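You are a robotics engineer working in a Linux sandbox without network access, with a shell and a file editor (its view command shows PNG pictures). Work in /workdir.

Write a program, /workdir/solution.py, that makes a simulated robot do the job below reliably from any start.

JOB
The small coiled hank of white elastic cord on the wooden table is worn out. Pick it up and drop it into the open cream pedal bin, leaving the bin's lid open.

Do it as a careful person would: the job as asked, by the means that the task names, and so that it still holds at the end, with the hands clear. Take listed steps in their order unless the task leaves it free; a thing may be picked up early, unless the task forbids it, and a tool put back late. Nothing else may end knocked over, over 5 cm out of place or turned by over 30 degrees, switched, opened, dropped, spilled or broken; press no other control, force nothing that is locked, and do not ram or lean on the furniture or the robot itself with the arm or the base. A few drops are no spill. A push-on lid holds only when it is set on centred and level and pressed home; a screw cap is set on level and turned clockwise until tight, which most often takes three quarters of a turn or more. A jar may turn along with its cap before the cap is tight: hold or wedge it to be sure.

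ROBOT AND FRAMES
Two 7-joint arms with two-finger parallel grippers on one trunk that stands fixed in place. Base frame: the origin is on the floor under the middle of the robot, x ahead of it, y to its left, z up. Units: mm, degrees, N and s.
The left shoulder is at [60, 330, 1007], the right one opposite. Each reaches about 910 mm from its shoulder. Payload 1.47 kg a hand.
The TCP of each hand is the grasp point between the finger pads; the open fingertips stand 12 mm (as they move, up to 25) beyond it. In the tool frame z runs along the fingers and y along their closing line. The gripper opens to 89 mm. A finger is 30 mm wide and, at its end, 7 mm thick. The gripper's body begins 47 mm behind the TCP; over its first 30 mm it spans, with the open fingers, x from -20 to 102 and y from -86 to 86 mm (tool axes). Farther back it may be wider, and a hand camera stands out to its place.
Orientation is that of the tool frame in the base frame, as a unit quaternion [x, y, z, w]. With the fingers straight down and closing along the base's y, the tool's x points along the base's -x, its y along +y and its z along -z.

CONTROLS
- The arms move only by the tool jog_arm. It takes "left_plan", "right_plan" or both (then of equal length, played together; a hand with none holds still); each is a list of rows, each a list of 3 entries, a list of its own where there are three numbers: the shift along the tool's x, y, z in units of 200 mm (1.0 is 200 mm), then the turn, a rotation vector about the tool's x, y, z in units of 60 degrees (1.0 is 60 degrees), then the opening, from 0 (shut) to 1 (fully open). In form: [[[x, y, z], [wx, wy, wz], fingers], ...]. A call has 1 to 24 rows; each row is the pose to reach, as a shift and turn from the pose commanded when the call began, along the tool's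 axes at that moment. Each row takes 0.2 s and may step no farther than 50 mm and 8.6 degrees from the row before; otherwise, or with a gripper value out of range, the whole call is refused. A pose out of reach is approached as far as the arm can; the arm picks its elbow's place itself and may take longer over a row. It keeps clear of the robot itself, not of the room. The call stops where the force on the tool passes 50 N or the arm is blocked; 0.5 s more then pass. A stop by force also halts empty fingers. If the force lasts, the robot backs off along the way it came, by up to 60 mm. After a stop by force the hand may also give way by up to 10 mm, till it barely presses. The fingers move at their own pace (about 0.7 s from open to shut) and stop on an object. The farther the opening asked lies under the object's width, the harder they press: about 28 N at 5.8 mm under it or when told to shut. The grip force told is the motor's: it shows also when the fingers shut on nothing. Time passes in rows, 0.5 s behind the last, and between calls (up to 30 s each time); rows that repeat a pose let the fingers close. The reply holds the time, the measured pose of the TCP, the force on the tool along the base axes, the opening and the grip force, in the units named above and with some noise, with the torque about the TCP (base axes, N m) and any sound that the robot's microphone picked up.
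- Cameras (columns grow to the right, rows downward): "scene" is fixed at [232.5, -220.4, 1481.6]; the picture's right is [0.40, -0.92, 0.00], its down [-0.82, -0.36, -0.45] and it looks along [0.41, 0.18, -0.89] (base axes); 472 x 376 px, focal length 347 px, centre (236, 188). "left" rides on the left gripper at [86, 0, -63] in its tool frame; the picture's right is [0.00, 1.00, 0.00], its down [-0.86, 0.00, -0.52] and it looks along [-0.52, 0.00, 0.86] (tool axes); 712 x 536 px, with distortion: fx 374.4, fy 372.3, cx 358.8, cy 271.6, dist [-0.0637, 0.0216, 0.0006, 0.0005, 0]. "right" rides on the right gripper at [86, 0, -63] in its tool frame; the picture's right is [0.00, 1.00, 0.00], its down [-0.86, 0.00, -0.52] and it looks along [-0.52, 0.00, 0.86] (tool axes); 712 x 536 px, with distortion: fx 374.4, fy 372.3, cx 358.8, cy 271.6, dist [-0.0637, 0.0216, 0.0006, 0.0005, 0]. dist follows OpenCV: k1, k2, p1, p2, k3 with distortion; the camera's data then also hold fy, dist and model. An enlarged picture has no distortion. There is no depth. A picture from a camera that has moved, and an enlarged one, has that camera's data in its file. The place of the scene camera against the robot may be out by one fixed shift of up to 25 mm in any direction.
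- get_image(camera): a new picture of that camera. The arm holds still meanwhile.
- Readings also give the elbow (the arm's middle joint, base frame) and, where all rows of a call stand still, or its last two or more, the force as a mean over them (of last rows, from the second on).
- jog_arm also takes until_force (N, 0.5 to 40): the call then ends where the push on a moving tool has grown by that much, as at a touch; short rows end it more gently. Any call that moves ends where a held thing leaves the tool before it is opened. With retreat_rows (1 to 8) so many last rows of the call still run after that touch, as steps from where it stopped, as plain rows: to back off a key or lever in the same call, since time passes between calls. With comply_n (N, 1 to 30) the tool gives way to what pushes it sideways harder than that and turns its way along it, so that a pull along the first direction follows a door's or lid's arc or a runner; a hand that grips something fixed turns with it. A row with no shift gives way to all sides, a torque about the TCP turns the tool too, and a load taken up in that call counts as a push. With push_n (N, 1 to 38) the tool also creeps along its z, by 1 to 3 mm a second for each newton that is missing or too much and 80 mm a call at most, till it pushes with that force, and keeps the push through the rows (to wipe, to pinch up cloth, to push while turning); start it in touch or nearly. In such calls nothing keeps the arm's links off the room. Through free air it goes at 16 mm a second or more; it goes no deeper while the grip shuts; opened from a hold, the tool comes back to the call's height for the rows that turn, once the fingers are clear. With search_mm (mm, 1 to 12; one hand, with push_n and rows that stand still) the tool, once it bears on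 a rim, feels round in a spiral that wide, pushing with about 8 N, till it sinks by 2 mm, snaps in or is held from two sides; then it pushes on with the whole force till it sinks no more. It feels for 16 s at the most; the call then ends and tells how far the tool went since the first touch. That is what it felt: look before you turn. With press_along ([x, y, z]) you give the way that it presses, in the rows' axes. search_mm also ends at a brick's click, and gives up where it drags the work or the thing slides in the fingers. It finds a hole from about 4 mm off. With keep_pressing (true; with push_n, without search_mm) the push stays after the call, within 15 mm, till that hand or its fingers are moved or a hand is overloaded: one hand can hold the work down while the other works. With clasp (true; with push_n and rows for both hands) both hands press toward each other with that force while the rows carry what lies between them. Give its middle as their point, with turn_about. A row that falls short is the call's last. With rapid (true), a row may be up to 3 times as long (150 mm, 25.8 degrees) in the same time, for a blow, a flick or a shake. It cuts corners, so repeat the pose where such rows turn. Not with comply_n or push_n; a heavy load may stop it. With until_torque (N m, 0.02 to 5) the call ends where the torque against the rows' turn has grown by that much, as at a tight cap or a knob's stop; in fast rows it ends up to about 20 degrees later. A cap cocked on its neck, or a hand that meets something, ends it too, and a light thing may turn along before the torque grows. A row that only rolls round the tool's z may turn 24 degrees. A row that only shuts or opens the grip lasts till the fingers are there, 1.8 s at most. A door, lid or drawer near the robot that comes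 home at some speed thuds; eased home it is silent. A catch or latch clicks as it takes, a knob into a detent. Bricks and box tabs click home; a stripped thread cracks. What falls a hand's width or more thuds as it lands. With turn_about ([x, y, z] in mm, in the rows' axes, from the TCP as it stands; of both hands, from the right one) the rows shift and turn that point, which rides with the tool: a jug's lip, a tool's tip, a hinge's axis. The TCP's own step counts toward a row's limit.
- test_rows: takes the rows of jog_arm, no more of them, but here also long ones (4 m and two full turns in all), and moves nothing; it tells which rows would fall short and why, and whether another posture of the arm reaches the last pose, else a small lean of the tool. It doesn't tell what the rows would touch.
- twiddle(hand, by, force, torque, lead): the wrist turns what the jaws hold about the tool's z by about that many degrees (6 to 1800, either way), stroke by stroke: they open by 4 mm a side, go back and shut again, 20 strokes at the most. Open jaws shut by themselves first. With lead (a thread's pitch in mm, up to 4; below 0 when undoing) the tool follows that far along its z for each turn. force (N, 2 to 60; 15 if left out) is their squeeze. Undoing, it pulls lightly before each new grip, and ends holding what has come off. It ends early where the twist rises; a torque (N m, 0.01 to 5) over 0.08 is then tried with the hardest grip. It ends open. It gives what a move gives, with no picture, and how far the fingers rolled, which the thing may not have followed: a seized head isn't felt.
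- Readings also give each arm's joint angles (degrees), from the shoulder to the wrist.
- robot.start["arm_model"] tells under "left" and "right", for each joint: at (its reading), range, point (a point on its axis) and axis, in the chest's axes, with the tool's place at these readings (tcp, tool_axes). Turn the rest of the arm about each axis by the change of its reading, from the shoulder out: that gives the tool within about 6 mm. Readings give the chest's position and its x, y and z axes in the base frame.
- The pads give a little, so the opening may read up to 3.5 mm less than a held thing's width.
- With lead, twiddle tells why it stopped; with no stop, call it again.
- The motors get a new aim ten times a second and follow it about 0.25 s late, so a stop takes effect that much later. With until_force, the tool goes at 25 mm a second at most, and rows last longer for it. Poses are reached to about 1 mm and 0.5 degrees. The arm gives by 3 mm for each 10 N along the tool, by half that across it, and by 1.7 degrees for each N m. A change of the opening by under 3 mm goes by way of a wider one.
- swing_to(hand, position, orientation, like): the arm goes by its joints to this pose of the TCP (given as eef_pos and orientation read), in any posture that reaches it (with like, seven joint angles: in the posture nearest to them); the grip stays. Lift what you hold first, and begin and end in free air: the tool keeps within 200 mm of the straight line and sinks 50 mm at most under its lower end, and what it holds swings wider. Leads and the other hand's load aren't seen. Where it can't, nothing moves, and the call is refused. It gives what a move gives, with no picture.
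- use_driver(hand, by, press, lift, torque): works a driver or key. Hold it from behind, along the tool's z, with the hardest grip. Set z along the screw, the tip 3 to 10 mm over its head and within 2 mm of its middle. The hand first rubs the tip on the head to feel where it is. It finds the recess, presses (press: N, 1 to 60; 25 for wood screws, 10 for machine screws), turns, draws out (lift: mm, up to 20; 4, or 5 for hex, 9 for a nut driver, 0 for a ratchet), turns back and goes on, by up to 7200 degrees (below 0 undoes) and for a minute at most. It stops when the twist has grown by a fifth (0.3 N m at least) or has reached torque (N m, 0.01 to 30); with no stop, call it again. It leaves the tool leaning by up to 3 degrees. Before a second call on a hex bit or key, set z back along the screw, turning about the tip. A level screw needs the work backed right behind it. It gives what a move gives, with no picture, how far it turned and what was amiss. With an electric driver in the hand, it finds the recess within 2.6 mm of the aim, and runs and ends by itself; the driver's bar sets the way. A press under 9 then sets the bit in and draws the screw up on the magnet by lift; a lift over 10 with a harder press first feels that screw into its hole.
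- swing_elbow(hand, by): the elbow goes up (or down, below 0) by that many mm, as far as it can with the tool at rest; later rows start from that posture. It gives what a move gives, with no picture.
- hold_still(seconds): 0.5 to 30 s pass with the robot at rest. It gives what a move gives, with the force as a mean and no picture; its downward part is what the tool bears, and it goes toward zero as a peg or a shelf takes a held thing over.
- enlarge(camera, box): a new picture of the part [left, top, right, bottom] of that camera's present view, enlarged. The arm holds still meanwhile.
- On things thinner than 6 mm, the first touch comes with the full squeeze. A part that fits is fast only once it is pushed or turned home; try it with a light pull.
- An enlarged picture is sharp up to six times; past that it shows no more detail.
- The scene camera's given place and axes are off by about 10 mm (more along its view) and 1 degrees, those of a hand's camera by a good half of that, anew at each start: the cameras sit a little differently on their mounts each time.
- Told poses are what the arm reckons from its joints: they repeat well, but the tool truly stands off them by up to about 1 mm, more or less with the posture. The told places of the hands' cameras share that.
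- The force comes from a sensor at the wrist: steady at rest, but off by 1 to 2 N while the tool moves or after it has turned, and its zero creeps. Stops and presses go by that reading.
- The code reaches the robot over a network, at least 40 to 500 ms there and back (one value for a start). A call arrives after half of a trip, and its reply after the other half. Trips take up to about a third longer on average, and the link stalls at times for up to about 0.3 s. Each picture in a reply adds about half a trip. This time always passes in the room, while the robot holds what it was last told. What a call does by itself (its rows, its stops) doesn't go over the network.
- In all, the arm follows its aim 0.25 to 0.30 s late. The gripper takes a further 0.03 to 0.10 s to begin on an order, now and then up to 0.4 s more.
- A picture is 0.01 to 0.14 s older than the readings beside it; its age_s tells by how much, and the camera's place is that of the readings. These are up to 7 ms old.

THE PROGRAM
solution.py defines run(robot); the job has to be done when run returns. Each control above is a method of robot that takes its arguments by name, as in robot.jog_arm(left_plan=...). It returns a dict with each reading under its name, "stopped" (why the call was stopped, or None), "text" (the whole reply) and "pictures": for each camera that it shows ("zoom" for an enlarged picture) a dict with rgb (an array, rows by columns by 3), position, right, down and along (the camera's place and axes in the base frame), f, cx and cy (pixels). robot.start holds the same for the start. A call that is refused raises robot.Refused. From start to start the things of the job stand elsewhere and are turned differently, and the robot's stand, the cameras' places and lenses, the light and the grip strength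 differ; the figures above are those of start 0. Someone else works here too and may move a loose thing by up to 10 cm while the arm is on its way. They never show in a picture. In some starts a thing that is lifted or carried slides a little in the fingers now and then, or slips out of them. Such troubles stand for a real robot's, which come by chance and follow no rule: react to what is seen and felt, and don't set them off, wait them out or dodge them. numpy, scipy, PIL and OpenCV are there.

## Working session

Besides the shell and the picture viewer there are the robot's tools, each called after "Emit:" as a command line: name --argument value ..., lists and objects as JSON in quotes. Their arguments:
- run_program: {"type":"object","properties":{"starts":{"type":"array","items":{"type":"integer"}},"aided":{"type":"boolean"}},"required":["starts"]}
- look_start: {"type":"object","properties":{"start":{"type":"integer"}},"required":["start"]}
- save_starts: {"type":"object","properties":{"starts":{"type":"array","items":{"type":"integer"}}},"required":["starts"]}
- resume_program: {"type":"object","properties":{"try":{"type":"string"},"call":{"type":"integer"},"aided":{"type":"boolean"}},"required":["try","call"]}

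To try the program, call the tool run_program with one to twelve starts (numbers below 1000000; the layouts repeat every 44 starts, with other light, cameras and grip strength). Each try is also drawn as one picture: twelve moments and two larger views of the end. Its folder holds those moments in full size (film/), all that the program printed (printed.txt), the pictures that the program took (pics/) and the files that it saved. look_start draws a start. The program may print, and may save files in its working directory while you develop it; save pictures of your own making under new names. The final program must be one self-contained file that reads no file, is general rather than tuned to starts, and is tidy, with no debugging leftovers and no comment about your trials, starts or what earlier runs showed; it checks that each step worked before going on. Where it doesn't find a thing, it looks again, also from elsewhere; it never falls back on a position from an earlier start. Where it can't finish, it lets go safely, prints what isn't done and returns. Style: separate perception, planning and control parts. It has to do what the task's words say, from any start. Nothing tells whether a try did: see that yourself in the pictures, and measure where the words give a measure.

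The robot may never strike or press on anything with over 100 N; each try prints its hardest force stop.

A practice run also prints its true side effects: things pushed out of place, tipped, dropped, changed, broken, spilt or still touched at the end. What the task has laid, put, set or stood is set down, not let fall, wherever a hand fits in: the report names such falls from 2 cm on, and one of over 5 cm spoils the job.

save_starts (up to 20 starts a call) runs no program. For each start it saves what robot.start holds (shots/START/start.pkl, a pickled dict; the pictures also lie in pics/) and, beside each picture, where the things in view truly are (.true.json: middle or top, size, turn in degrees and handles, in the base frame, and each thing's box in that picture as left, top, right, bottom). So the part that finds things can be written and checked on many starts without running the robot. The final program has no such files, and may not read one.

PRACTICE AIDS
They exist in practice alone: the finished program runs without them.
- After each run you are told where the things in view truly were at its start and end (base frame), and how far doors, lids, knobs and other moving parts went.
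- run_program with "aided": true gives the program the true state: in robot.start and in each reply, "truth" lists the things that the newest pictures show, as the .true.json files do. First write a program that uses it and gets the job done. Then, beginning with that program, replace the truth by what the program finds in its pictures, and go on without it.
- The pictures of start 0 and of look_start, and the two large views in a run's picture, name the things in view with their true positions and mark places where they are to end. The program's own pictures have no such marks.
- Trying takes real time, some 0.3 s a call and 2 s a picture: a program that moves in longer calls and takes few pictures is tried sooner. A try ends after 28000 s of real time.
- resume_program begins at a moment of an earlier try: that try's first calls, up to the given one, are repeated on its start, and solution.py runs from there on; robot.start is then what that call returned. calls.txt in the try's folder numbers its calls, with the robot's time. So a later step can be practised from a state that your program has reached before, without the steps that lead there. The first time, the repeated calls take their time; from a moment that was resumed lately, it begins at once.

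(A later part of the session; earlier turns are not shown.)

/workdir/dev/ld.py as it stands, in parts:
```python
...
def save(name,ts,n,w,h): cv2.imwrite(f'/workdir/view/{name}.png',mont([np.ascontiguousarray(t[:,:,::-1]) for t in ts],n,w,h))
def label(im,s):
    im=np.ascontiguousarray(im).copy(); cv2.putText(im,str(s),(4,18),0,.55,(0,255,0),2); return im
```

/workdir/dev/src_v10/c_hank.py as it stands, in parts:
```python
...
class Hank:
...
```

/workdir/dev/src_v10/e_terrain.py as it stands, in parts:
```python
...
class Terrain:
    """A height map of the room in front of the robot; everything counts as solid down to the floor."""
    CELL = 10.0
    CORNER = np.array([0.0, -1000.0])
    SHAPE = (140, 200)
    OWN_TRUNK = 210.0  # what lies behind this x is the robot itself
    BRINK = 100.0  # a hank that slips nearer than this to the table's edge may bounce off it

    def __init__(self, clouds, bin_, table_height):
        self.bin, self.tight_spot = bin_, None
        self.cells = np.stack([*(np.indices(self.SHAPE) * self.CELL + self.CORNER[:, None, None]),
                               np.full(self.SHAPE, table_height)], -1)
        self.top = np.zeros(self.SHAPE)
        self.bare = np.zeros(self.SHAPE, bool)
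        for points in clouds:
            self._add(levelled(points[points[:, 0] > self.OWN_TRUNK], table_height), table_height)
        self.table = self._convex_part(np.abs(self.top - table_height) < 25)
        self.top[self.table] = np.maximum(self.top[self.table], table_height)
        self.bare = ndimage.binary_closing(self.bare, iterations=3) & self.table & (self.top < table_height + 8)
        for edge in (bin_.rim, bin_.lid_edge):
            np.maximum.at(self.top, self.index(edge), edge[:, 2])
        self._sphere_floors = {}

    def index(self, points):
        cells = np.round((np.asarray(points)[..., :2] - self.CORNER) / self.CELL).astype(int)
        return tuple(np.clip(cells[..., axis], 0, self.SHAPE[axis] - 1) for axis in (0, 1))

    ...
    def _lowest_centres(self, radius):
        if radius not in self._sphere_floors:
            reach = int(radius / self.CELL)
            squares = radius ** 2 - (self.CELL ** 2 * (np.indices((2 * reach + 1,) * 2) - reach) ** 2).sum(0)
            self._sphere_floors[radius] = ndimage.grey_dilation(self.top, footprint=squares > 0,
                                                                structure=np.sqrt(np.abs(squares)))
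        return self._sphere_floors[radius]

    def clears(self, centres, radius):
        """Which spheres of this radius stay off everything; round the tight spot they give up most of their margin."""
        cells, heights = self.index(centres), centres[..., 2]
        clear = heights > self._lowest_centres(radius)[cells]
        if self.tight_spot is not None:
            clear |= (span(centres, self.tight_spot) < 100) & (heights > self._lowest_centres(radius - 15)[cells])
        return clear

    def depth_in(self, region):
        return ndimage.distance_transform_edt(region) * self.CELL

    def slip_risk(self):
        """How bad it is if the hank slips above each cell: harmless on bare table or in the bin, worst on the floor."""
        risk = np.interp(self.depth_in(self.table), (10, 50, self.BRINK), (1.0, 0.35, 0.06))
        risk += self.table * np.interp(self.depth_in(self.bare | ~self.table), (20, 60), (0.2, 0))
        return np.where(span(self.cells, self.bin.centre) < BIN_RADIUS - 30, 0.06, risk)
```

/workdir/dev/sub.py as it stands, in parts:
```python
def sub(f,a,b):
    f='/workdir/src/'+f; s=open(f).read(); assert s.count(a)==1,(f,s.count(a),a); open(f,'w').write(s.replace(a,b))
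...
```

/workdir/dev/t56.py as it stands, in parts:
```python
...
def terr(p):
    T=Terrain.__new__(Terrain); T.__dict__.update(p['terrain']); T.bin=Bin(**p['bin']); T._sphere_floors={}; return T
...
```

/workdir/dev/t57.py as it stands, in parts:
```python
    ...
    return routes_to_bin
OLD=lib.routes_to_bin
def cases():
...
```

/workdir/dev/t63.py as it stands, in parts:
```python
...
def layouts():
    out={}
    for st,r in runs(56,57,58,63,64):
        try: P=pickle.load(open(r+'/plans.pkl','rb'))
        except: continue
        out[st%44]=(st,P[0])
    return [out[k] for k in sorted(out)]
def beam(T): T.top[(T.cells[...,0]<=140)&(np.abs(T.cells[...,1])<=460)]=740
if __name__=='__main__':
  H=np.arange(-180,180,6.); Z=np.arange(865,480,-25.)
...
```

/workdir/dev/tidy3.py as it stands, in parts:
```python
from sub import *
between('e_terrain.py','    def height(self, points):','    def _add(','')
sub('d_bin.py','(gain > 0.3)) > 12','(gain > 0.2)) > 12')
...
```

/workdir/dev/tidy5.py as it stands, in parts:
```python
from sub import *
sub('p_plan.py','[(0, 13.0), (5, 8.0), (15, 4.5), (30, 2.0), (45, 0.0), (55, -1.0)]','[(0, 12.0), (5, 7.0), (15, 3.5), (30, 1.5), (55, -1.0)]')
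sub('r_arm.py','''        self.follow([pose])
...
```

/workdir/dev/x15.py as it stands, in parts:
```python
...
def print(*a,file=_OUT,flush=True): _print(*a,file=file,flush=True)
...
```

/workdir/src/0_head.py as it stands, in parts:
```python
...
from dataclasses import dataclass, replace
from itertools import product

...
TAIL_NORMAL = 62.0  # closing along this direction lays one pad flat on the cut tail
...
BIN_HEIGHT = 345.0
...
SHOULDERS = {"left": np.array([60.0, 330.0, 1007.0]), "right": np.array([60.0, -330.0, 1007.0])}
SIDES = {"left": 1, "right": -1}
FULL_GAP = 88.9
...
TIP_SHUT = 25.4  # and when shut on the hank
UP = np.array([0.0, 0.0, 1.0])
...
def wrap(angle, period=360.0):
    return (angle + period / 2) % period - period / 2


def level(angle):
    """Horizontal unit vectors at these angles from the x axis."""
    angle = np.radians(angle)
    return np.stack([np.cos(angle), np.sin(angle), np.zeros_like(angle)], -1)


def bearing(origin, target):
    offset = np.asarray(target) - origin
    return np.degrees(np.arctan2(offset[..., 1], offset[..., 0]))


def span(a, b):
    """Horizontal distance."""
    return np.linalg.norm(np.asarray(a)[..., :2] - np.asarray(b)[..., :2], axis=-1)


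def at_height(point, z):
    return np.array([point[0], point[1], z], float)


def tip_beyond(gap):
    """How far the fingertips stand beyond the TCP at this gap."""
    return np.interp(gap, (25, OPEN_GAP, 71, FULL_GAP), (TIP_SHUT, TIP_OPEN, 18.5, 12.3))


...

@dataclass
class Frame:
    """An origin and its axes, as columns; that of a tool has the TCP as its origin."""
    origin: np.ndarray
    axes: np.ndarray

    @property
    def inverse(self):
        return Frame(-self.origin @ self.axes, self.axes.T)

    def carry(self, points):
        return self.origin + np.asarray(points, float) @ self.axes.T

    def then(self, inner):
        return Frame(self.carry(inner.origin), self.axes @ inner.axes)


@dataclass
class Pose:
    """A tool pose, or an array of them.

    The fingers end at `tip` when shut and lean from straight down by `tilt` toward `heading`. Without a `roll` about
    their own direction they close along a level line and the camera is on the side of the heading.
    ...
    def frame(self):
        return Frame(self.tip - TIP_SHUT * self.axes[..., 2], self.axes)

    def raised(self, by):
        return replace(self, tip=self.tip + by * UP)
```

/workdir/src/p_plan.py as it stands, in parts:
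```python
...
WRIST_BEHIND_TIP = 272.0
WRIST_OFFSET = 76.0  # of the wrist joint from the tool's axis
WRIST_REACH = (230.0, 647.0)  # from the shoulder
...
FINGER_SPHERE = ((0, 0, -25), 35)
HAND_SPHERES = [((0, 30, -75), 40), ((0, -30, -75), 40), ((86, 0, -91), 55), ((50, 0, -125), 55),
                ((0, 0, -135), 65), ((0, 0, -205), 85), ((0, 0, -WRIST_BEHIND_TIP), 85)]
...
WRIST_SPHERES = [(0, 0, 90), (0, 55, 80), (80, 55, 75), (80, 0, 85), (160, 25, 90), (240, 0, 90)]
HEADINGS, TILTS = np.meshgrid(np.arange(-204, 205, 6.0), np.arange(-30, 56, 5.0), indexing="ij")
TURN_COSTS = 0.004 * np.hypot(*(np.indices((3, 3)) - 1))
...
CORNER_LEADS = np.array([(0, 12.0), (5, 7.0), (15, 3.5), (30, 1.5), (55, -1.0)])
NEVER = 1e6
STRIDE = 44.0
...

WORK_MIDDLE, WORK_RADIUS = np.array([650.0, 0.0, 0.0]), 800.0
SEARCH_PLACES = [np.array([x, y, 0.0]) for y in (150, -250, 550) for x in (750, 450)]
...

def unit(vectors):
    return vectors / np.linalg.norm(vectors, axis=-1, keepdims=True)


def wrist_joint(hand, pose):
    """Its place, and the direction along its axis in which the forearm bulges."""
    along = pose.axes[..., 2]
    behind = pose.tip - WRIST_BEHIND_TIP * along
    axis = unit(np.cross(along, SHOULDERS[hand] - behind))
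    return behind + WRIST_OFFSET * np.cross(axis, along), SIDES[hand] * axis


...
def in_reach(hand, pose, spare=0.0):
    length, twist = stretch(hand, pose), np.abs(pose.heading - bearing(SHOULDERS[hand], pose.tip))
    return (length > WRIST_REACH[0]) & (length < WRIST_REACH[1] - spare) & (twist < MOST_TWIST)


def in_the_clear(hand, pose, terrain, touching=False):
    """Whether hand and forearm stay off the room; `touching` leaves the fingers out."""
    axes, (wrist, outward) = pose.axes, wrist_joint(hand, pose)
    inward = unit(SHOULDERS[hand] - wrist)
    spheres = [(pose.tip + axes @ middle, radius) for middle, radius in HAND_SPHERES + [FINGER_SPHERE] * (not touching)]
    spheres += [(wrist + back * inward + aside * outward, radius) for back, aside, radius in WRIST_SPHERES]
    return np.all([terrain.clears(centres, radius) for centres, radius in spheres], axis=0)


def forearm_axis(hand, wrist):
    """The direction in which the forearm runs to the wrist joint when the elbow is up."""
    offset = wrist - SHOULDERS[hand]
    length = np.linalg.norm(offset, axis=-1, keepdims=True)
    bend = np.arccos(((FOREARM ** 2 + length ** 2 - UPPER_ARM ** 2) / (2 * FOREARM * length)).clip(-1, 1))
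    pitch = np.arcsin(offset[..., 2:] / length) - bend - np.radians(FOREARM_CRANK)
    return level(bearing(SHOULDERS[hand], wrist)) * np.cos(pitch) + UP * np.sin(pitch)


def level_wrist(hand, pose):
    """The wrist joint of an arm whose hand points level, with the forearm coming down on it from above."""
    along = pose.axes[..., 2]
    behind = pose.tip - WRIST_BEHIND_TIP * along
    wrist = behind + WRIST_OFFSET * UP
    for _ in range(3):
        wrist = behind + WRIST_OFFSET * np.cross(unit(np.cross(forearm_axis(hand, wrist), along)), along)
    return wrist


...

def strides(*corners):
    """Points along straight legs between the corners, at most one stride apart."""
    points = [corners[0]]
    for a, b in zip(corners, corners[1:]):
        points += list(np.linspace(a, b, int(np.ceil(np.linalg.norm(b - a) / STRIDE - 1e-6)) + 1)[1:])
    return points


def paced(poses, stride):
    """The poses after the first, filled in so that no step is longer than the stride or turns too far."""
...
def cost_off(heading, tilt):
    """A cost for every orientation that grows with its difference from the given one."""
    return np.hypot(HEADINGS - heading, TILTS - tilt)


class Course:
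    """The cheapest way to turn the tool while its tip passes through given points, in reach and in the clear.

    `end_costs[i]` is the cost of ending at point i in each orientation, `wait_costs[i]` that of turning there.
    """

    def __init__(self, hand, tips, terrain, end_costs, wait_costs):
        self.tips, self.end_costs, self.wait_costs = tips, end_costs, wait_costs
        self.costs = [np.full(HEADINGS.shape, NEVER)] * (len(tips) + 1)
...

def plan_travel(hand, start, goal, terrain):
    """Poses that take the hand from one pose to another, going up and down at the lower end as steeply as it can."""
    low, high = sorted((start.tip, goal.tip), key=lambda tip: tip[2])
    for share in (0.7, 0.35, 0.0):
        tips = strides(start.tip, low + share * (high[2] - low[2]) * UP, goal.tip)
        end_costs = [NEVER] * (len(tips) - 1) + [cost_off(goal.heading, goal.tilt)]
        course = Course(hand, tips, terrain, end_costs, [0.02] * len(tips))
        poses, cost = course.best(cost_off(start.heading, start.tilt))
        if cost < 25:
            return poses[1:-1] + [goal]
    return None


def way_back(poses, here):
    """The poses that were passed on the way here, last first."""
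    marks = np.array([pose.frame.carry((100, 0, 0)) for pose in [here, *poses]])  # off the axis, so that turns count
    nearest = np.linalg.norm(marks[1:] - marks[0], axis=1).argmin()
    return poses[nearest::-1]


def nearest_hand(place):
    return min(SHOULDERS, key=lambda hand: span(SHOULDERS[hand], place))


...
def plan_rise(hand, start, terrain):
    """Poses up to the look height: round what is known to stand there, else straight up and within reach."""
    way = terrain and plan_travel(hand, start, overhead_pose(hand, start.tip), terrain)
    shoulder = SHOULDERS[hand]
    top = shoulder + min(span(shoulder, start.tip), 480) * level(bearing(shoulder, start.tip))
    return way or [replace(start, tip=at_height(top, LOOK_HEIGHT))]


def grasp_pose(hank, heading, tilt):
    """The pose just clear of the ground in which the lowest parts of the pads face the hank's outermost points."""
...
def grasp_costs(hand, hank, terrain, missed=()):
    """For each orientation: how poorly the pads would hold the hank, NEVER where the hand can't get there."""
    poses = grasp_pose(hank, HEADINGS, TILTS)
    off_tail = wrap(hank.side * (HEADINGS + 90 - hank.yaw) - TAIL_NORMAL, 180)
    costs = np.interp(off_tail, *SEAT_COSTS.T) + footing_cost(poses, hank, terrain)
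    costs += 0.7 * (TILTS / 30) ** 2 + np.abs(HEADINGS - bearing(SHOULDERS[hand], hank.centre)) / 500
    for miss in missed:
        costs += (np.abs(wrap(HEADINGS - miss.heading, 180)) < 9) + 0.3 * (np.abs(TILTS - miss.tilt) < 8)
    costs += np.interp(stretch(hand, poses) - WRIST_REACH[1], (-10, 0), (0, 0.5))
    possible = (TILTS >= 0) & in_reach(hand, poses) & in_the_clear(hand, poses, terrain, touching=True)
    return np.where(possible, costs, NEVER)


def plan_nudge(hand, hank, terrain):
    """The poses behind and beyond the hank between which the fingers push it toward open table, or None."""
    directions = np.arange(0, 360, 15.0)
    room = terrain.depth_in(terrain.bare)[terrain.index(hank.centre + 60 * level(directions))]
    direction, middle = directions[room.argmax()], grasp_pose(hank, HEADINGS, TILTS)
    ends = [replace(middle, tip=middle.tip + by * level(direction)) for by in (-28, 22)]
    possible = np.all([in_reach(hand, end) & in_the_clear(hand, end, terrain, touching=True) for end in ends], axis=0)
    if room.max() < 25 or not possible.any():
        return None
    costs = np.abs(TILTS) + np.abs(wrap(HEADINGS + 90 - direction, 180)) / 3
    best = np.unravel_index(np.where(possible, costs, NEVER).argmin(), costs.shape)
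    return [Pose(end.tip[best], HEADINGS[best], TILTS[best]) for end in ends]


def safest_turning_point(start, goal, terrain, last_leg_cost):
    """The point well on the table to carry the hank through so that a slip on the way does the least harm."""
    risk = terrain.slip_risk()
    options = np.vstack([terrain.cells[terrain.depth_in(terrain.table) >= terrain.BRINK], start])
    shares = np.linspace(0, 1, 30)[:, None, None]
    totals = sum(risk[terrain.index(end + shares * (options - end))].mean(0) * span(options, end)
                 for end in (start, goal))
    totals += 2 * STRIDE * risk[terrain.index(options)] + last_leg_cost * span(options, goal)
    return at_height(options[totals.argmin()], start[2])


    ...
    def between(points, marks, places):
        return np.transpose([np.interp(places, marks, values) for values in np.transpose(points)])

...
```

View /workdir/view/cup.png

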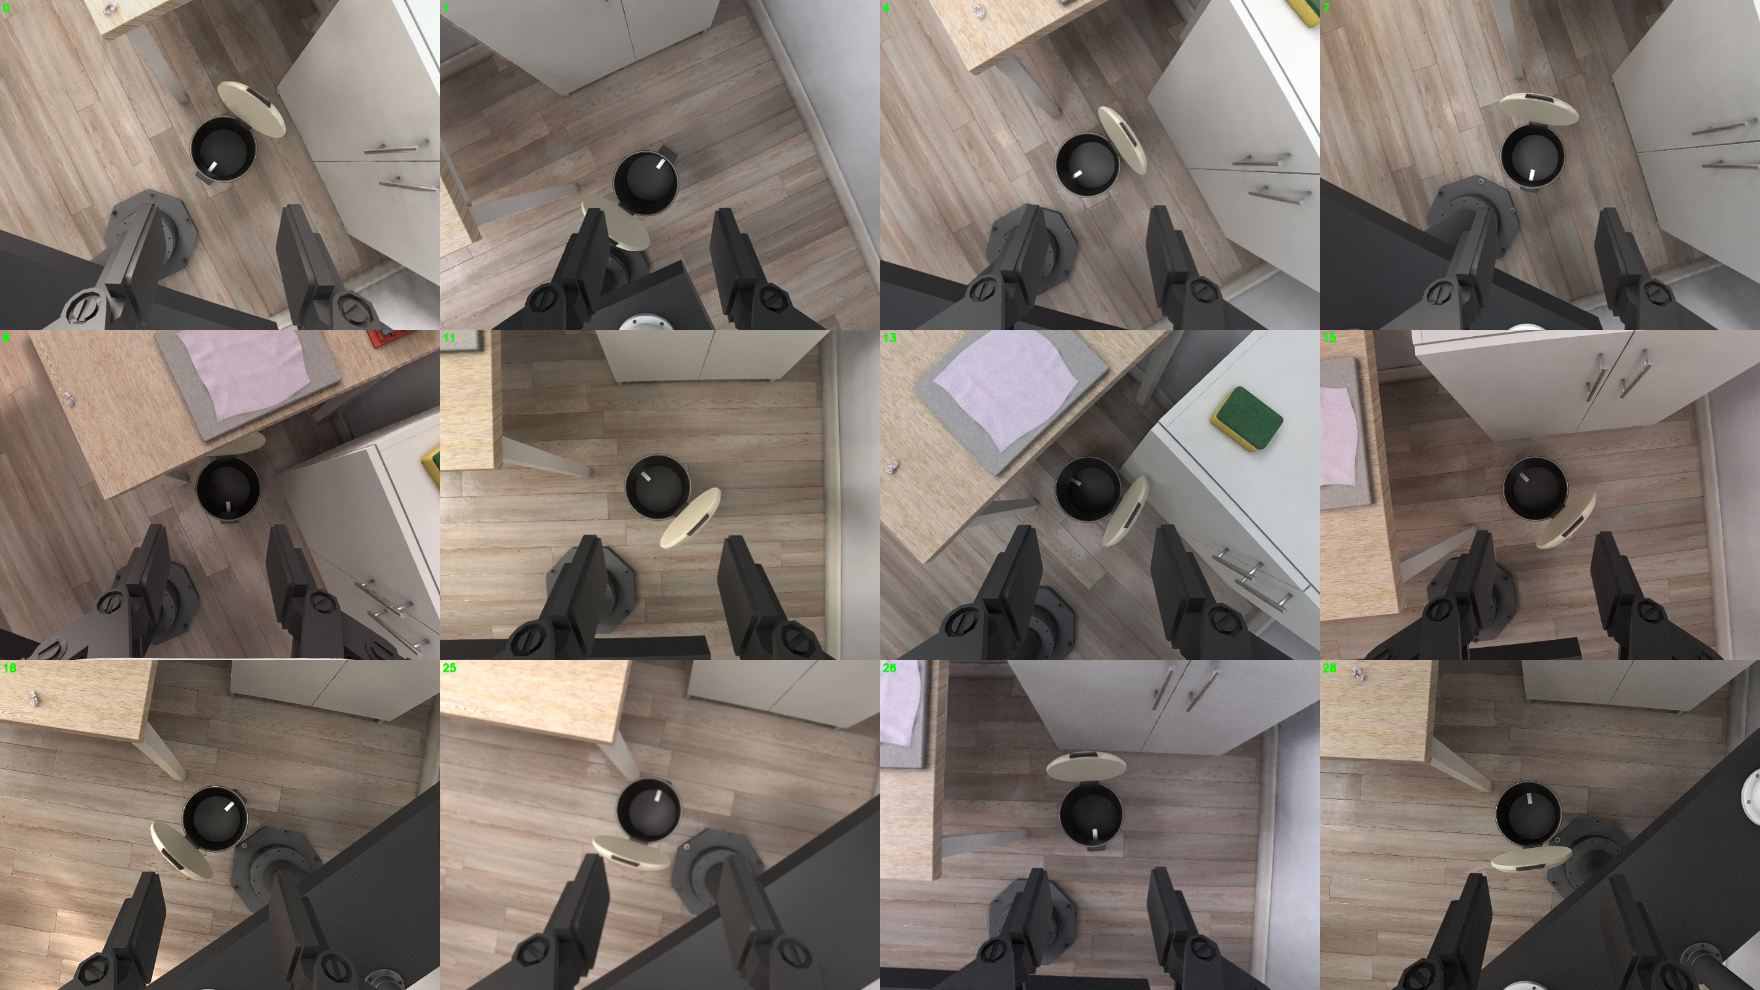

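```bash
cd /workdir/dev && cat > t67.py <<'E'
from t63 import *
ims=[]
for st,p in layouts():
    T=terr(p); c=np.zeros((*T.SHAPE,3),np.uint8)
    c[T.top>50]=(70,70,70); c[T.top>80]=(0,0,255); c[T.top>110]=(255,255,0); c[T.top>160]=(255,0,0); c[T.table]=(0,120,0)
    c=cv2.resize(c,None,fx=2,fy=2,interpolation=cv2.INTER_NEAREST); px=lambda p:(int((p[1]+1005)/5),int((p[0]+5)/5))
    cv2.circle(c,px(T.bin.centre),int(400/5),(0,255,255),1)
    ims.append(label(c[::-1,::-1][40:-20,90:],st%44))
save('lay',ims,6,310,220)
E
python t67.py
```

```text
(no output)
```

View /workdir/view/lay.png

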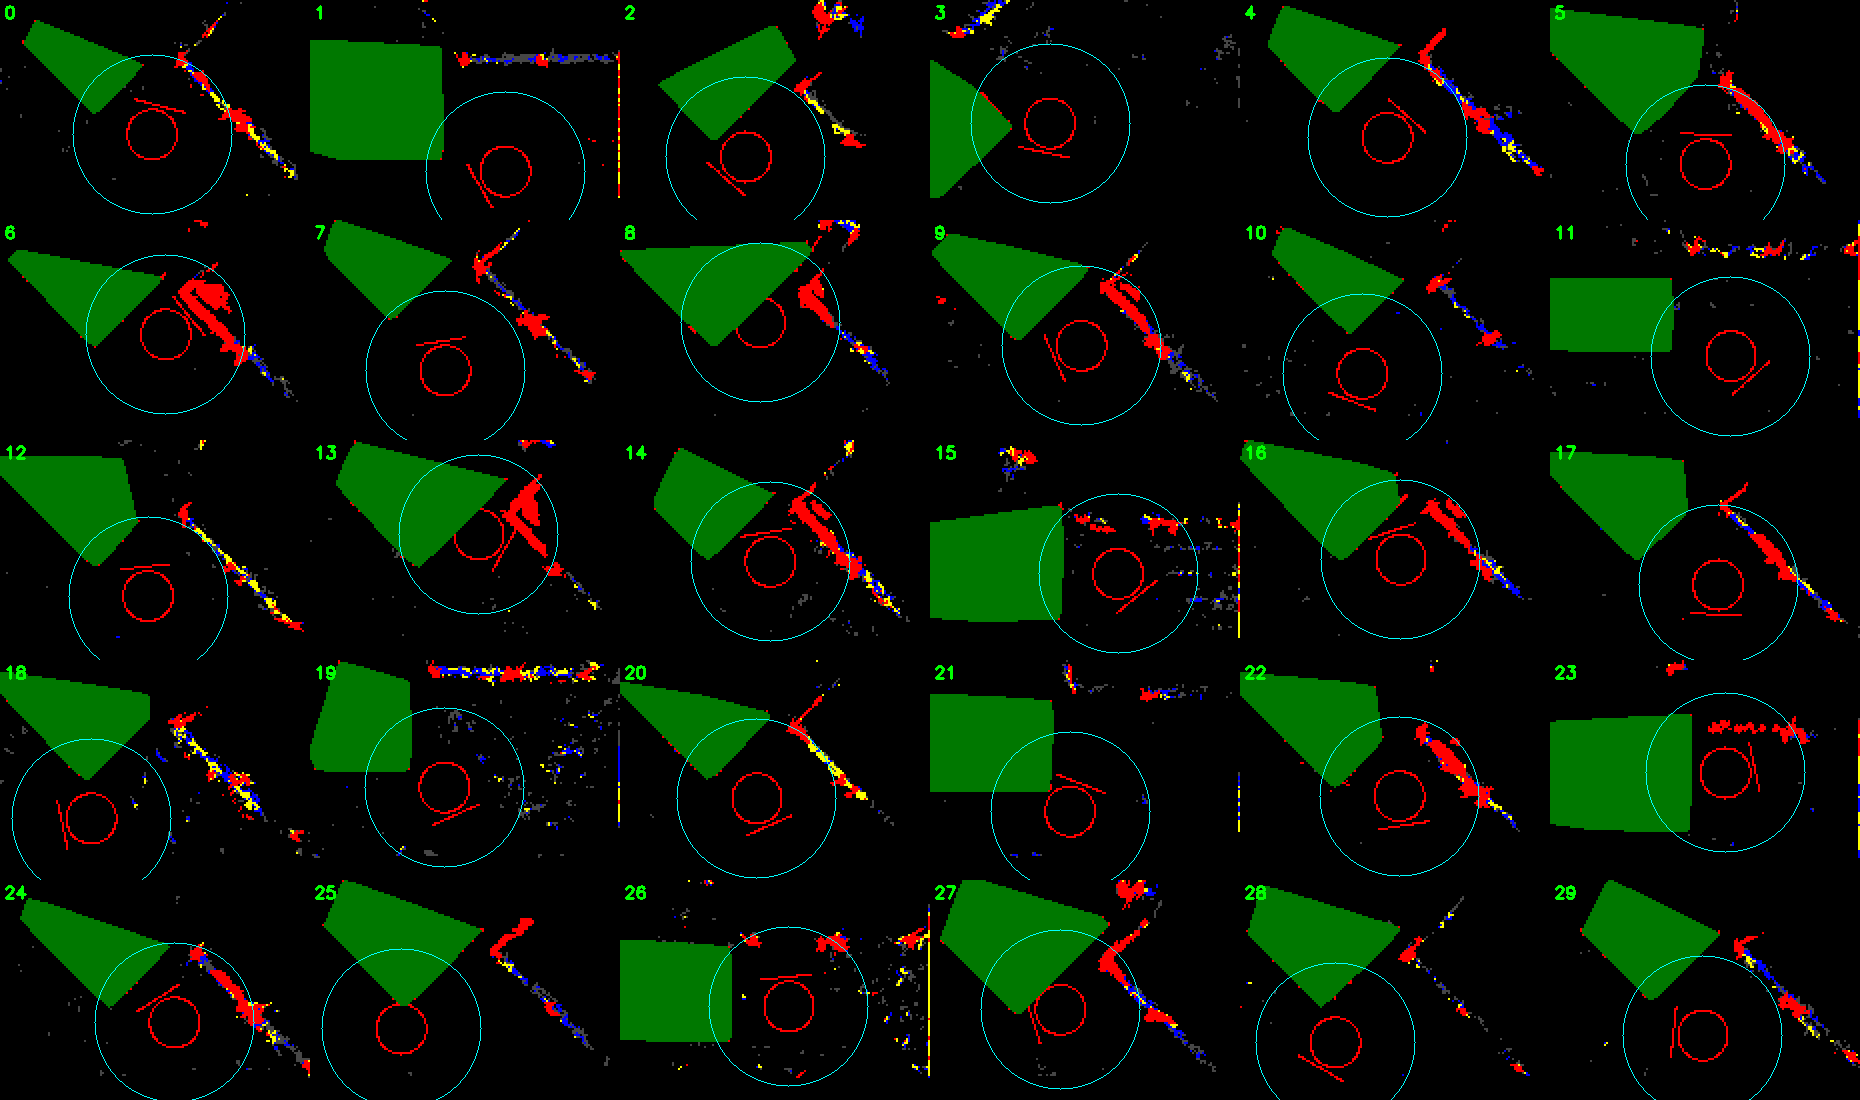

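```bash
cd /workdir && cp -r src dev/src_v11 && cat > dev/edit1.py <<'E'
from sub import *
# ---- terrain
sub('e_terrain.py','''    OWN_TRUNK = 210.0  # what lies behind this x is the robot itself
''','''    OWN_TRUNK = 210.0  # what lies behind this x is the robot itself
    OWN_BEAM = (140.0, 460.0, 740.0)  # that the arms stand on: its front, half its width and its top
''')
sub('e_terrain.py','''        for edge in (bin_.rim, bin_.lid_edge):
''','''        # Blank furniture shows only here and there, so what rises from the floor counts as taller than the table.
        risen = (self.top > 100) & (self.top < table_height - 100) & (self.depth_in(~self.table) > 60)
        self.top[ndimage.binary_opening(risen)] = table_height + 100
        front, half_width, height = self.OWN_BEAM
        self.top[(self.cells[..., 0] <= front) & (np.abs(self.cells[..., 1]) <= half_width)] = height
        for edge in (bin_.rim, bin_.lid_edge):
''')
P='p_plan.py'
between(P,'NEVER = 1e6','WORK_MIDDLE','''# How poor it is to let the hank go at this height: it should land softly.
FALL_COSTS = np.array([(380, 0.0), (520, 0.15), (590, 0.8), (680, 5.0), (800, 8.0)])
RELAY_COST = 1.0
DIRECT_COST = 3.5  # of crossing the floor with the hank merely pinched by its rim
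NEVER = 1e6

STRIDE = 44.0
GROUND_CLEARANCE = 1.5  # of the fingertips before they feel for the ground
CARRY_HEIGHT = 45.0  # and while they carry
LOOK_HEIGHT = 1075.0  # of the fingertips, above all that stands in the room
LOWEST_RELEASE = BIN_HEIGHT + 35

TRAY_HEADINGS = np.arange(-132, 133, 6.0)
SEAT_HEIGHT = 70.0  # of the pad that the hank is laid on, above the table
SEAT_DEPTH = 18.0  # of the hank's middle behind the end of that pad
GIVING_HEIGHT = 14.5  # of the hank's middle above that pad when it is let go
GIVING_TILT = -30.0  # leans the giving hand away from the other one's upper finger
TIPPING_ROLL = 170.0  # of a level hand whose pads stand about upright

''')
between(P,'@dataclass\nclass Plan','def unit(','''@dataclass
class Handover:
    """One hand lays the hank on the lower pad of the other, which is held level like a tray.

    Between level pads it stays put even when it slides, so it crosses the floor safely.
    """
    giving: Pose
    approach: list  # of the taking hand: where it swings in, where it shuts, and the tray pose
    carry: list  # from the tray pose to low over the bin


@dataclass
class Plan:
    """Poses from above the hank to the handover, to above a spot on the table for a relay, or to low over the bin."""
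    hand: str
    poses: list
    cost: float
    next_hand: str = None
    handover: Handover = None


''')
between(P,'def in_the_clear','def forearm_axis','''def hand_spheres(pose, touching=False):
    """Middles and radii of the spheres round the hand; `touching` leaves the fingers out."""
    axes = pose.axes
    return [(pose.tip + axes @ middle, radius) for middle, radius in HAND_SPHERES + [FINGER_SPHERE] * (not touching)]


def hangs_free(hand, pose, terrain, touching=False):
    """Whether the arm reaches this downward pose with its hand and forearm off the room."""
    wrist, outward = wrist_joint(hand, pose)
    inward = unit(SHOULDERS[hand] - wrist)
    spheres = [(wrist + back * inward + aside * outward, radius) for back, aside, radius in WRIST_SPHERES]
    return in_reach(hand, pose) & terrain.clears(spheres + hand_spheres(pose, touching))


''')
between(P,'def level_wrist','def strides','''def forearm_spheres(hand, wrist, radius=100):
    axis = forearm_axis(hand, wrist)
    return [(wrist - back * axis, radius) for back in (0, 80, 160, 240)]


def level_wrist(hand, pose):
    """The wrist joint of an arm whose hand points level, with the forearm coming down on it from above."""
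    along = pose.axes[..., 2]
    behind = pose.tip - WRIST_BEHIND_TIP * along
    wrist = behind + WRIST_OFFSET * UP
    for _ in range(3):
        wrist = behind + WRIST_OFFSET * np.cross(unit(np.cross(forearm_axis(hand, wrist), along)), along)
    return wrist


def level_cost(hand, pose, terrain):
    """Nothing where the arm holds this level pose with room to spare, little where it just can, else NEVER."""
    wrist, shoulder = level_wrist(hand, pose), SHOULDERS[hand]
    length, aside = np.linalg.norm(wrist - shoulder, axis=-1), np.abs(wrap(pose.heading - bearing(shoulder, wrist)))
    possible = (length > WRIST_REACH[0]) & (length < WRIST_REACH[1] - 20) & (span(wrist, shoulder) > 160)
    possible &= (aside > 25) & (aside < 115) & terrain.clears(hand_spheres(pose) + forearm_spheres(hand, wrist))
    return np.where(possible, 0.4 * ~terrain.clears(forearm_spheres(hand, wrist, 140)), NEVER)


def posture(hand, pose):
    """Rough joint angles for the pose, with the elbow up."""
    side = SIDES[hand]
    if not pose.roll:
        direction = bearing(SHOULDERS[hand], pose.frame.origin)
        return np.array([-side * direction, 15, 0, 105, 0, 55, side * wrap(pose.heading - direction)])
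    direction = bearing(SHOULDERS[hand], level_wrist(hand, pose))
    inward = np.sign(-side * wrap(pose.heading - direction))
    return np.array([-side * direction, 0, 0, 130, 130 * inward, 60, side * pose.roll + 25 * inward])


''')
between(P,'class Course','def plan_travel','''def plan_course(hand, tips, terrain, start_costs, end_costs, wait_costs):
    """The cheapest way to turn the tool while its tip passes through these points: poses and cost, or (None, NEVER).

    `end_costs[i]` is the cost of ending at point i in each orientation, `wait_costs[i]` that of turning there.
    """
    def after_turn(costs):
        return ndimage.grey_erosion(costs, structure=-TURN_COSTS, mode="constant", cval=NEVER)

    to_go = [np.full(HEADINGS.shape, NEVER)] * (len(tips) + 1)
    for i in reversed(range(len(tips))):
        barred = NEVER * ~hangs_free(hand, Pose(tips[i], HEADINGS, TILTS), terrain)
        cost, last = np.maximum(np.minimum(end_costs[i], after_turn(to_go[i + 1])), barred), None
        while not np.array_equal(cost, last):
            cost, last = np.maximum(np.minimum(cost, after_turn(cost) + wait_costs[i]), barred), cost
        to_go[i] = cost
    totals = start_costs + to_go[0]
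    if totals.min() >= NEVER:
        return None, NEVER
    i, (row, column), poses = 0, cheapest(totals), []
    while True:
        poses.append(Pose(tips[i], HEADINGS[row, column], TILTS[row, column]))
        if np.broadcast_to(end_costs[i], totals.shape)[row, column] <= to_go[i][row, column]:
            return poses, float(totals.min())
        options = np.array([np.pad(cost, 1, constant_values=NEVER)[row:row + 3, column:column + 3] + TURN_COSTS
                            for cost in (to_go[i] + wait_costs[i], to_go[i + 1])])
        advance, down, right = cheapest(options)
        i, row, column = i + advance, row + down - 1, column + right - 1


''')
sub(P,'''def wrist_joint(''','''def cheapest(costs):
    return np.unravel_index(costs.argmin(), costs.shape)


def wrist_joint(''')
sub(P,'''        course = Course(hand, tips, terrain, end_costs, [0.02] * len(tips))
        poses, cost = course.best(cost_off(start.heading, start.tilt))
''','''        start_costs = cost_off(start.heading, start.tilt)
        poses, cost = plan_course(hand, tips, terrain, start_costs, end_costs, [0.02] * len(tips))
''')
between(P,'def way_back','def nearest_hand','''def split_way(poses, here):
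    """The poses that were passed on the way here, last first, and those that are still to come."""
    marks = np.array([pose.frame.carry((100, 0, 0)) for pose in [here, *poses]])  # off the axis, so that turns count
    nearest = np.linalg.norm(marks[1:] - marks[0], axis=1).argmin()
    return poses[nearest::-1], poses[nearest + 1:]


def other(hand):
    return next(name for name in SHOULDERS if name != hand)


''')
sub(P,'''    way = terrain and plan_travel(hand, start, overhead''','''    if start.roll:
        return [replace(start, tip=at_height(start.tip, LOOK_HEIGHT))]
    way = terrain and plan_travel(hand, start, overhead''')
sub(P,'''    possible = (TILTS >= 0) & in_reach(hand, poses) & in_the_clear(hand, poses, terrain, touching=True)
    return np.where(possible, costs, NEVER)''','''    return np.where((TILTS >= 0) & hangs_free(hand, poses, terrain, touching=True), costs, NEVER)''')
sub(P,'''np.all([in_reach(hand, end) & in_the_clear(hand, end, terrain, touching=True) for end in ends], axis=0)''','''np.all([hangs_free(hand, end, terrain, touching=True) for end in ends], axis=0)''')
sub(P,'''np.unravel_index(np.where(possible, costs, NEVER).argmin(), costs.shape)''','''cheapest(np.where(possible, costs, NEVER))''')
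between(P,'def safest_turning_point',None,'''def safest_way(start, goal, terrain):
    """Points at the height of `start` along which a slip does the least harm, and the cost of turning at each."""
    risk = terrain.slip_risk()
    options = np.vstack([terrain.cells[terrain.depth_in(terrain.table) >= terrain.BRINK], start])
    shares = np.linspace(0, 1, 30)[:, None, None]
    totals = sum(risk[terrain.index(end + shares * (options - end))].mean(0) * span(options, end)
                 for end in (start, goal))
    corner = options[(totals + 2 * STRIDE * risk[terrain.index(options)]).argmin()]
    tips = strides(start, at_height(corner, start[2]), at_height(goal, start[2]))
    return tips, [0.01 + 0.2 * risk[terrain.index(tip)] for tip in tips]


def drop_points(bin_):
    return np.vstack([bin_.centre, bin_.centre + 45 * level(np.arange(0, 360, 60.0))])


def release_cost(tip, bin_):
    return np.interp(tip[..., 2], *FALL_COSTS.T) + span(tip, bin_.centre) / 150


def tipped(pose, share=1.0):
    """The level pose rolled, camera downward, until the pads stand upright, or part of that way."""
    return replace(pose, roll=pose.roll + share * (np.copysign(TIPPING_ROLL, pose.roll) - pose.roll))


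def plan_carry(hand, start, terrain):
    """The best way for a level hand to rise, run to above the bin and sink low: poses and cost, or (None, NEVER)."""
    shares, best = np.linspace(0, 1, 20)[:, None, None], (None, NEVER)
    for lift in (0, 100, 200):
        top = start.raised(lift)
        over = np.array([[at_height(drop, top.tip[2])] for drop in drop_points(terrain.bin)])
        run = replace(top, tip=top.tip + shares[..., None] * (over - top.tip),
                      heading=top.heading + shares * (TRAY_HEADINGS - top.heading))
        sinks = np.arange(0, top.tip[2] - LOWEST_RELEASE, 25)
        ends = replace(top, tip=over - sinks[:, None, None, None] * UP, heading=TRAY_HEADINGS)
        costs = np.max([level_cost(hand, tipped(ends, share), terrain) for share in (0.5, 1)], axis=0)
        costs += level_cost(hand, run, terrain).max(0) + np.maximum.accumulate(level_cost(hand, ends, terrain))
        costs += release_cost(ends.tip, terrain.bin) + np.abs(TRAY_HEADINGS - top.heading) / 600 + lift / 300
        if costs.min() < best[1]:
            sink, drop, turn = cheapest(costs)
            arrival = replace(top, tip=over[drop, 0], heading=TRAY_HEADINGS[turn])
            best = [start, top, arrival, arrival.raised(-sinks[sink])], float(costs.min())
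    return best


def tray_approach(seat, heading, roll):
    """The level poses by which the lower pad of the wide open hand comes under this point."""
    tip = seat + (TIP_SHUT - tip_beyond(FULL_GAP) + SEAT_DEPTH) * level(heading) + FULL_GAP / 2 * UP
    steps = ((150, LOOK_HEIGHT - tip[..., 2:]), (70, 0), (0, 0))
    return [Pose(tip - back * level(heading) + up * UP, heading, 90.0, roll) for back, up in steps]


def handover_sites(taker, hank, terrain):
    """For each way of holding the tray, the best point for it: cost, point and approach.

    It lies near the hank and well on the table, where both arms are clear of the room and of each other.
    """
    giver, cells = other(taker), terrain.cells[::3, ::3].reshape(-1, 3)
    margin = terrain.depth_in(terrain.table)
    seats = cells[margin[terrain.index(cells)] >= terrain.BRINK] + SEAT_HEIGHT * UP
    seat_costs = span(seats, hank.centre) / 900 + (170 - margin[terrain.index(seats)]).clip(0) / 300
    for heading, roll in product(TRAY_HEADINGS[::2], (90.0, -90.0)):
        giving, approach = Pose(seats + GIVING_HEIGHT * UP, heading, GIVING_TILT), tray_approach(seats, heading, roll)
        possible = in_reach(giver, giving, spare=15) & hangs_free(giver, giving, terrain)
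        giving_arm = forearm_spheres(giver, wrist_joint(giver, giving)[0], 80)
        for pose in approach:
            taking_arm = hand_spheres(pose) + forearm_spheres(taker, level_wrist(taker, pose), 80)
            possible &= np.all([np.linalg.norm(a - b, axis=-1) > r + s for a, r in giving_arm for b, s in taking_arm], 0)
            possible &= terrain.clears([(pose.frame.carry((0, 0, -50)), 90)])  # the wide open fingers
        costs = seat_costs + np.max([level_cost(taker, pose, terrain) for pose in approach], axis=0) + NEVER * ~possible
        if (costs < NEVER).any():
            seat = seats[costs.argmin()]
            yield costs.min(), seat, tray_approach(seat, heading, roll)


def plan_handover(giver, hank, grasps, terrain):
    """The best way for one hand to pick the hank up and give it to the other, which takes it to the bin."""
    start, taker, best = at_height(hank.centre, hank.ground + CARRY_HEIGHT), other(giver), None
    for site_cost, seat, approach in sorted(handover_sites(taker, hank, terrain), key=lambda site: site[0]):
        to_beat = (best.cost - 0.3 if best else NEVER) - site_cost
        if grasps.min() >= to_beat:
            break
        carry, carry_cost = plan_carry(taker, approach[1], terrain)
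        if grasps.min() + carry_cost >= to_beat + 0.3:
            continue
        tips, wait_costs = safest_way(start, seat, terrain)
        climb = strides(tips[-1], seat + 2 * GIVING_HEIGHT * UP)[1:]
        end_costs = [NEVER] * (len(tips) + len(climb) - 1) + [NEVER * (cost_off(approach[2].heading, GIVING_TILT) > 0)]
        poses, cost = plan_course(giver, tips + climb, terrain, grasps, end_costs, wait_costs + [0.05] * len(climb))
        if poses and cost + carry_cost < to_beat + 0.3:
            grasp = grasp_pose(hank, poses[0].heading, poses[0].tilt)
            held = poses[-1].axes @ ((hank.centre - grasp.tip) @ grasp.axes)
            giving = replace(poses[-1], tip=seat + GIVING_HEIGHT * UP - held)
            handover = Handover(giving, approach, [approach[2], *paced([approach[2], *carry], STRIDE)])
            best = Plan(giver, [*poses[:-1], giving.raised(15)], site_cost + carry_cost + cost, taker, handover)
    return best


def plan_direct(hand, hank, grasps, terrain):
    """The best way for one hand to take the hank to the bin all by itself."""
    start, plans = at_height(hank.centre, hank.ground + CARRY_HEIGHT), []
    for drop in drop_points(terrain.bin):
        tips, wait_costs = safest_way(start, drop, terrain)
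        descent = strides(tips[-1], at_height(drop, LOWEST_RELEASE))[1:]
        end_costs = [NEVER] * len(tips) + [release_cost(tip, terrain.bin) for tip in descent]
        poses, cost = plan_course(hand, tips + descent, terrain, grasps, end_costs, wait_costs + [0.05] * len(descent))
        plans.append(poses and Plan(hand, poses, DIRECT_COST + cost))
    return best_of(plans)


def plan_relay(hand, hank, grasps, terrain, next_hand):
    """The best way to lay the hank on bare table, where the next hand can take it well and hand it over."""
    room, margin = terrain.depth_in(terrain.bare), terrain.depth_in(terrain.table)
    spots, cramped = terrain.cells[room > 50], ((90 - room).clip(0) + 3 * (terrain.BRINK - margin).clip(0))[room > 50]
    if not len(spots):
        return None
    reach_costs = sum(span(spots, SHOULDERS[name]).clip(min=limit) for name, limit in ((next_hand, 600), (hand, 720)))
    spot, first = spots[(reach_costs + 0.3 * span(spots, hank.centre) + cramped).argmin()], cheapest(grasps)
    facing = bearing(SHOULDERS[next_hand], spot)
    moved = Hank(at_height(spot, hank.centre[2]), facing + 90 - hank.side * TAIL_NORMAL, hank.side)
    tips, wait_costs = safest_way(at_height(hank.centre, hank.ground + CARRY_HEIGHT), spot, terrain)
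    askew = np.abs(wrap(hank.yaw + HEADINGS - HEADINGS[first] - moved.yaw, 180))
    end_costs = [NEVER] * (len(tips) - 1) + [askew / 60 + np.abs(TILTS - TILTS[first]) / 10]
    start_costs = np.where(grasps == grasps[first], grasps, NEVER)
    poses, cost = plan_course(hand, tips, terrain, start_costs, end_costs, wait_costs)
    onward = poses and plan_handover(next_hand, moved, grasp_costs(next_hand, moved, terrain), terrain)
    return onward and Plan(hand, poses, RELAY_COST + cost + onward.cost, next_hand)


def best_of(plans):
    return min(filter(None, plans), key=lambda plan: plan.cost, default=None)


def plan_job(hank, terrain, ready_hand, missed, relays, setbacks):
    """The best plan for the hank as it lies, or None.

    The hand that is already there is preferred; relays that were made and handovers that failed count against more.
    """
    grasps = {hand: grasp_costs(hand, hank, terrain, missed) + 0.15 * (hand != ready_hand) for hand in SHOULDERS}
    planners = [(plan_handover, 0.0, 1.5 * setbacks), (plan_direct, DIRECT_COST, 0.0)]
    planners += [(partial(plan_relay, next_hand=name), RELAY_COST, 1.5 * (relays + setbacks)) for name in SHOULDERS]
    best = None
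    for (planner, least_cost, penalty), hand in product(planners, sorted(grasps, key=lambda name: grasps[name].min())):
        if grasps[hand].min() + least_cost + penalty < (best.cost if best else NEVER):
            best = best_of([best, planner(hand, hank, grasps[hand] + penalty, terrain)])
    return best


''')
sub('0_head.py','from itertools import product','from functools import partial\nfrom itertools import product')
between('e_terrain.py','    def clears','    def depth_in','''    def clears(self, spheres):
        """Where all these spheres stay off everything; round the tight spot they give up most of their margin."""
        verdicts = []
        for centres, radius in spheres:
            cells, heights = self.index(centres), centres[..., 2]
            clear = heights > self._lowest_centres(radius)[cells]
            if self.tight_spot is not None:
                clear |= (span(centres, self.tight_spot) < 100) & (heights > self._lowest_centres(radius - 15)[cells])
            verdicts.append(clear)
        return np.all(verdicts, axis=0)

''')
E
cd dev && python edit1.py && cat > t68.py <<'E'
from t63 import *
import sys
def fix(T):
    h=T.cells[0,0,2]; keep=T.top.copy(); near=span(T.cells,T.bin.centre)<215
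    risen=(T.top>100)&(T.top<h-100)&(T.depth_in(~T.table)>60)&~near
    T.top[ndimage.binary_opening(risen)]=h+100; beam(T); return T
def show(P):
    if not P: return 'NONE'
    s=f'{P.hand[0]}>{(P.next_hand or "-")[0]} c{P.cost:.2f} pick {P.poses[0].heading:.0f}/{P.poses[0].tilt:.0f} n{len(P.poses)}'
    if P.handover:
        H=P.handover; t=H.approach[2]; e=H.carry[-1]; W=level_wrist(P.next_hand,e)
        s+=f' seat {H.giving.tip[:2].round()} b{t.heading:.0f} roll{t.roll:.0f} top {max(q.tip[2] for q in H.carry):.0f} end z{e.tip[2]:.0f} h{e.heading:.0f} a{e.heading-bearing(SHOULDERS[P.next_hand],W):.0f} n{len(H.carry)}'
    else: s+=f' END {P.poses[-1].tip.round()}'
    return s
def one(a):
    st,p=a; T=fix(terr(p)); h=Hank(**p['hank']); t=time.time(); P=plan_job(h,T,p['args'][0],[],0,0)
    s=f'{st%44:2d} hank {h.centre[:2].round()} {show(P)} {time.time()-t:.1f}s'
    if P and P.handover: s+=f' off {span(P.handover.carry[-1].tip,T.bin.centre):.0f} roomy {max(level_cost(P.next_hand,q,T) for q in P.handover.carry):.1f}'
    return s
if __name__=='__main__':
    with Pool(2) as pool:
        for s in pool.imap(one,layouts()): print(s,flush=True)
E
sed -i 's/^OLD=lib.routes_to_bin/OLD=None/' t57.py && python t68.py
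```

```text
 0 hank [691.  75.] l>- c3.75 pick -90/5 n22 END [ 522. -216.  421.] 3.3s
 1 hank [676. 310.] l>r c1.59 pick 24/35 n14 seat [599. 271.] b96 roll90 top 862 end z487 h36 a112 n30 4.0s off 0 roomy 0.0
 2 hank [629. -39.] l>r c0.83 pick 0/5 n15 seat [721.  87.] b84 roll90 top 862 end z487 h84 a88 n21 2.6s off 0 roomy 0.0
 3 hank [461. 634.] l>r c0.76 pick 126/10 n9 seat [482. 418.] b84 roll90 top 863 end z488 h78 a76 n23 1.2s off 0 roomy 0.0
 4 hank [766.  84.] l>- c3.71 pick -6/10 n23 END [ 506. -192.  421.] 3.9s
 5 hank [820. 251.] l>r c1.12 pick -24/15 n19 seat [720. 118.] b84 roll90 top 862 end z537 h66 a102 n23 2.6s off 0 roomy 0.0
 6 hank [719. 150.] l>r c0.74 pick 90/0 n7 seat [721.  83.] b84 roll90 top 864 end z489 h42 a62 n21 1.1s off 0 roomy 0.0
 7 hank [786. 116.] l>- c3.90 pick -24/15 n24 END [ 442. -132.  380.] 2.5s
 8 hank [735. 211.] l>r c0.79 pick -12/0 n17 seat [721.  83.] b84 roll90 top 866 end z491 h48 a50 n18 1.2s off 0 roomy 0.0
 9 hank [745. 156.] l>- c3.71 pick -42/5 n20 END [ 566. -212.  463.] 2.2s
10 hank [741.  78.] r>- c4.47 pick 66/25 n22 END [426. -68. 380.] 3.5s
11 hank [600. 325.] l>r c3.85 pick -18/0 n14 seat [690. 171.] b60 roll90 top 863 end z638 h78 a113 n22 8.2s off 45 roomy 0.0
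12 hank [819. 288.] l>r c1.26 pick -36/15 n21 seat [720.  90.] b84 roll-90 top 859 end z484 h84 a107 n22 1.1s off 0 roomy 0.0
13 hank [757.  62.] r>- c4.88 pick 60/25 n21 END [ 722. -300.  380.] 5.2s
14 hank [726.  26.] l>- c3.81 pick -72/10 n21 END [ 586. -208.  462.] 3.1s
15 hank [452. 269.] l>r c0.56 pick -24/0 n7 seat [452. 170.] b-24 roll-90 top 864 end z539 h-24 a-39 n26 7.9s off 0 roomy 0.0
16 hank [905. 168.] l>- c5.51 pick -12/45 n21 END [ 598. -260.  547.] 1.9s
17 hank [902. 290.] l>- c5.17 pick -24/40 n27 END [ 470. -296.  462.] 2.5s
18 hank [792. 226.] l>- c4.25 pick -78/20 n23 END [402.  88. 380.] 2.0s
19 hank [794. 108.] l>- c4.10 pick -60/20 n22 END [ 558. -128.  380.] 2.4s
20 hank [737. 224.] l>- c3.64 pick 0/0 n24 END [ 502. -140.  380.] 1.9s
21 hank [729. 349.] l>r c0.64 pick 102/0 n10 seat [721. 112.] b84 roll90 top 863 end z488 h66 a82 n22 0.8s off 0 roomy 0.0
22 hank [831. 257.] l>r c3.47 pick 54/35 n14 seat [721.  91.] b84 roll90 top 866 end z591 h66 a92 n20 2.3s off 0 roomy 0.0
23 hank [534. 264.] l>r c0.72 pick -54/0 n22 seat [540. 260.] b72 roll-90 top 861 end z486 h36 a60 n26 4.7s off 0 roomy 0.0
24 hank [720. 101.] l>r c1.15 pick 84/5 n8 seat [721.  28.] b84 roll90 top 863 end z488 h72 a110 n22 2.0s off 0 roomy 0.0
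25 hank [828.  87.] l>r c3.24 pick 30/40 n15 seat [721.  91.] b84 roll90 top 861 end z486 h84 a61 n20 1.2s off 0 roomy 0.0
26 hank [596. 302.] l>r c0.41 pick 84/0 n7 seat [601. 293.] b72 roll90 top 863 end z488 h66 a95 n26 1.1s off 0 roomy 0.0
27 hank [763.  59.] l>r c1.64 pick -30/30 n20 seat [721. 121.] b84 roll90 top 860 end z485 h84 a90 n19 2.7s off 0 roomy 0.0
28 hank [783. 123.] l>r c1.77 pick -60/15 n25 seat [720. 119.] b84 roll90 top 858 end z483 h84 a61 n21 2.1s off 0 roomy 0.0
29 hank [744.   5.] l>- c4.09 pick -78/20 n24 END [ 418. -220.  421.] 3.2s
```

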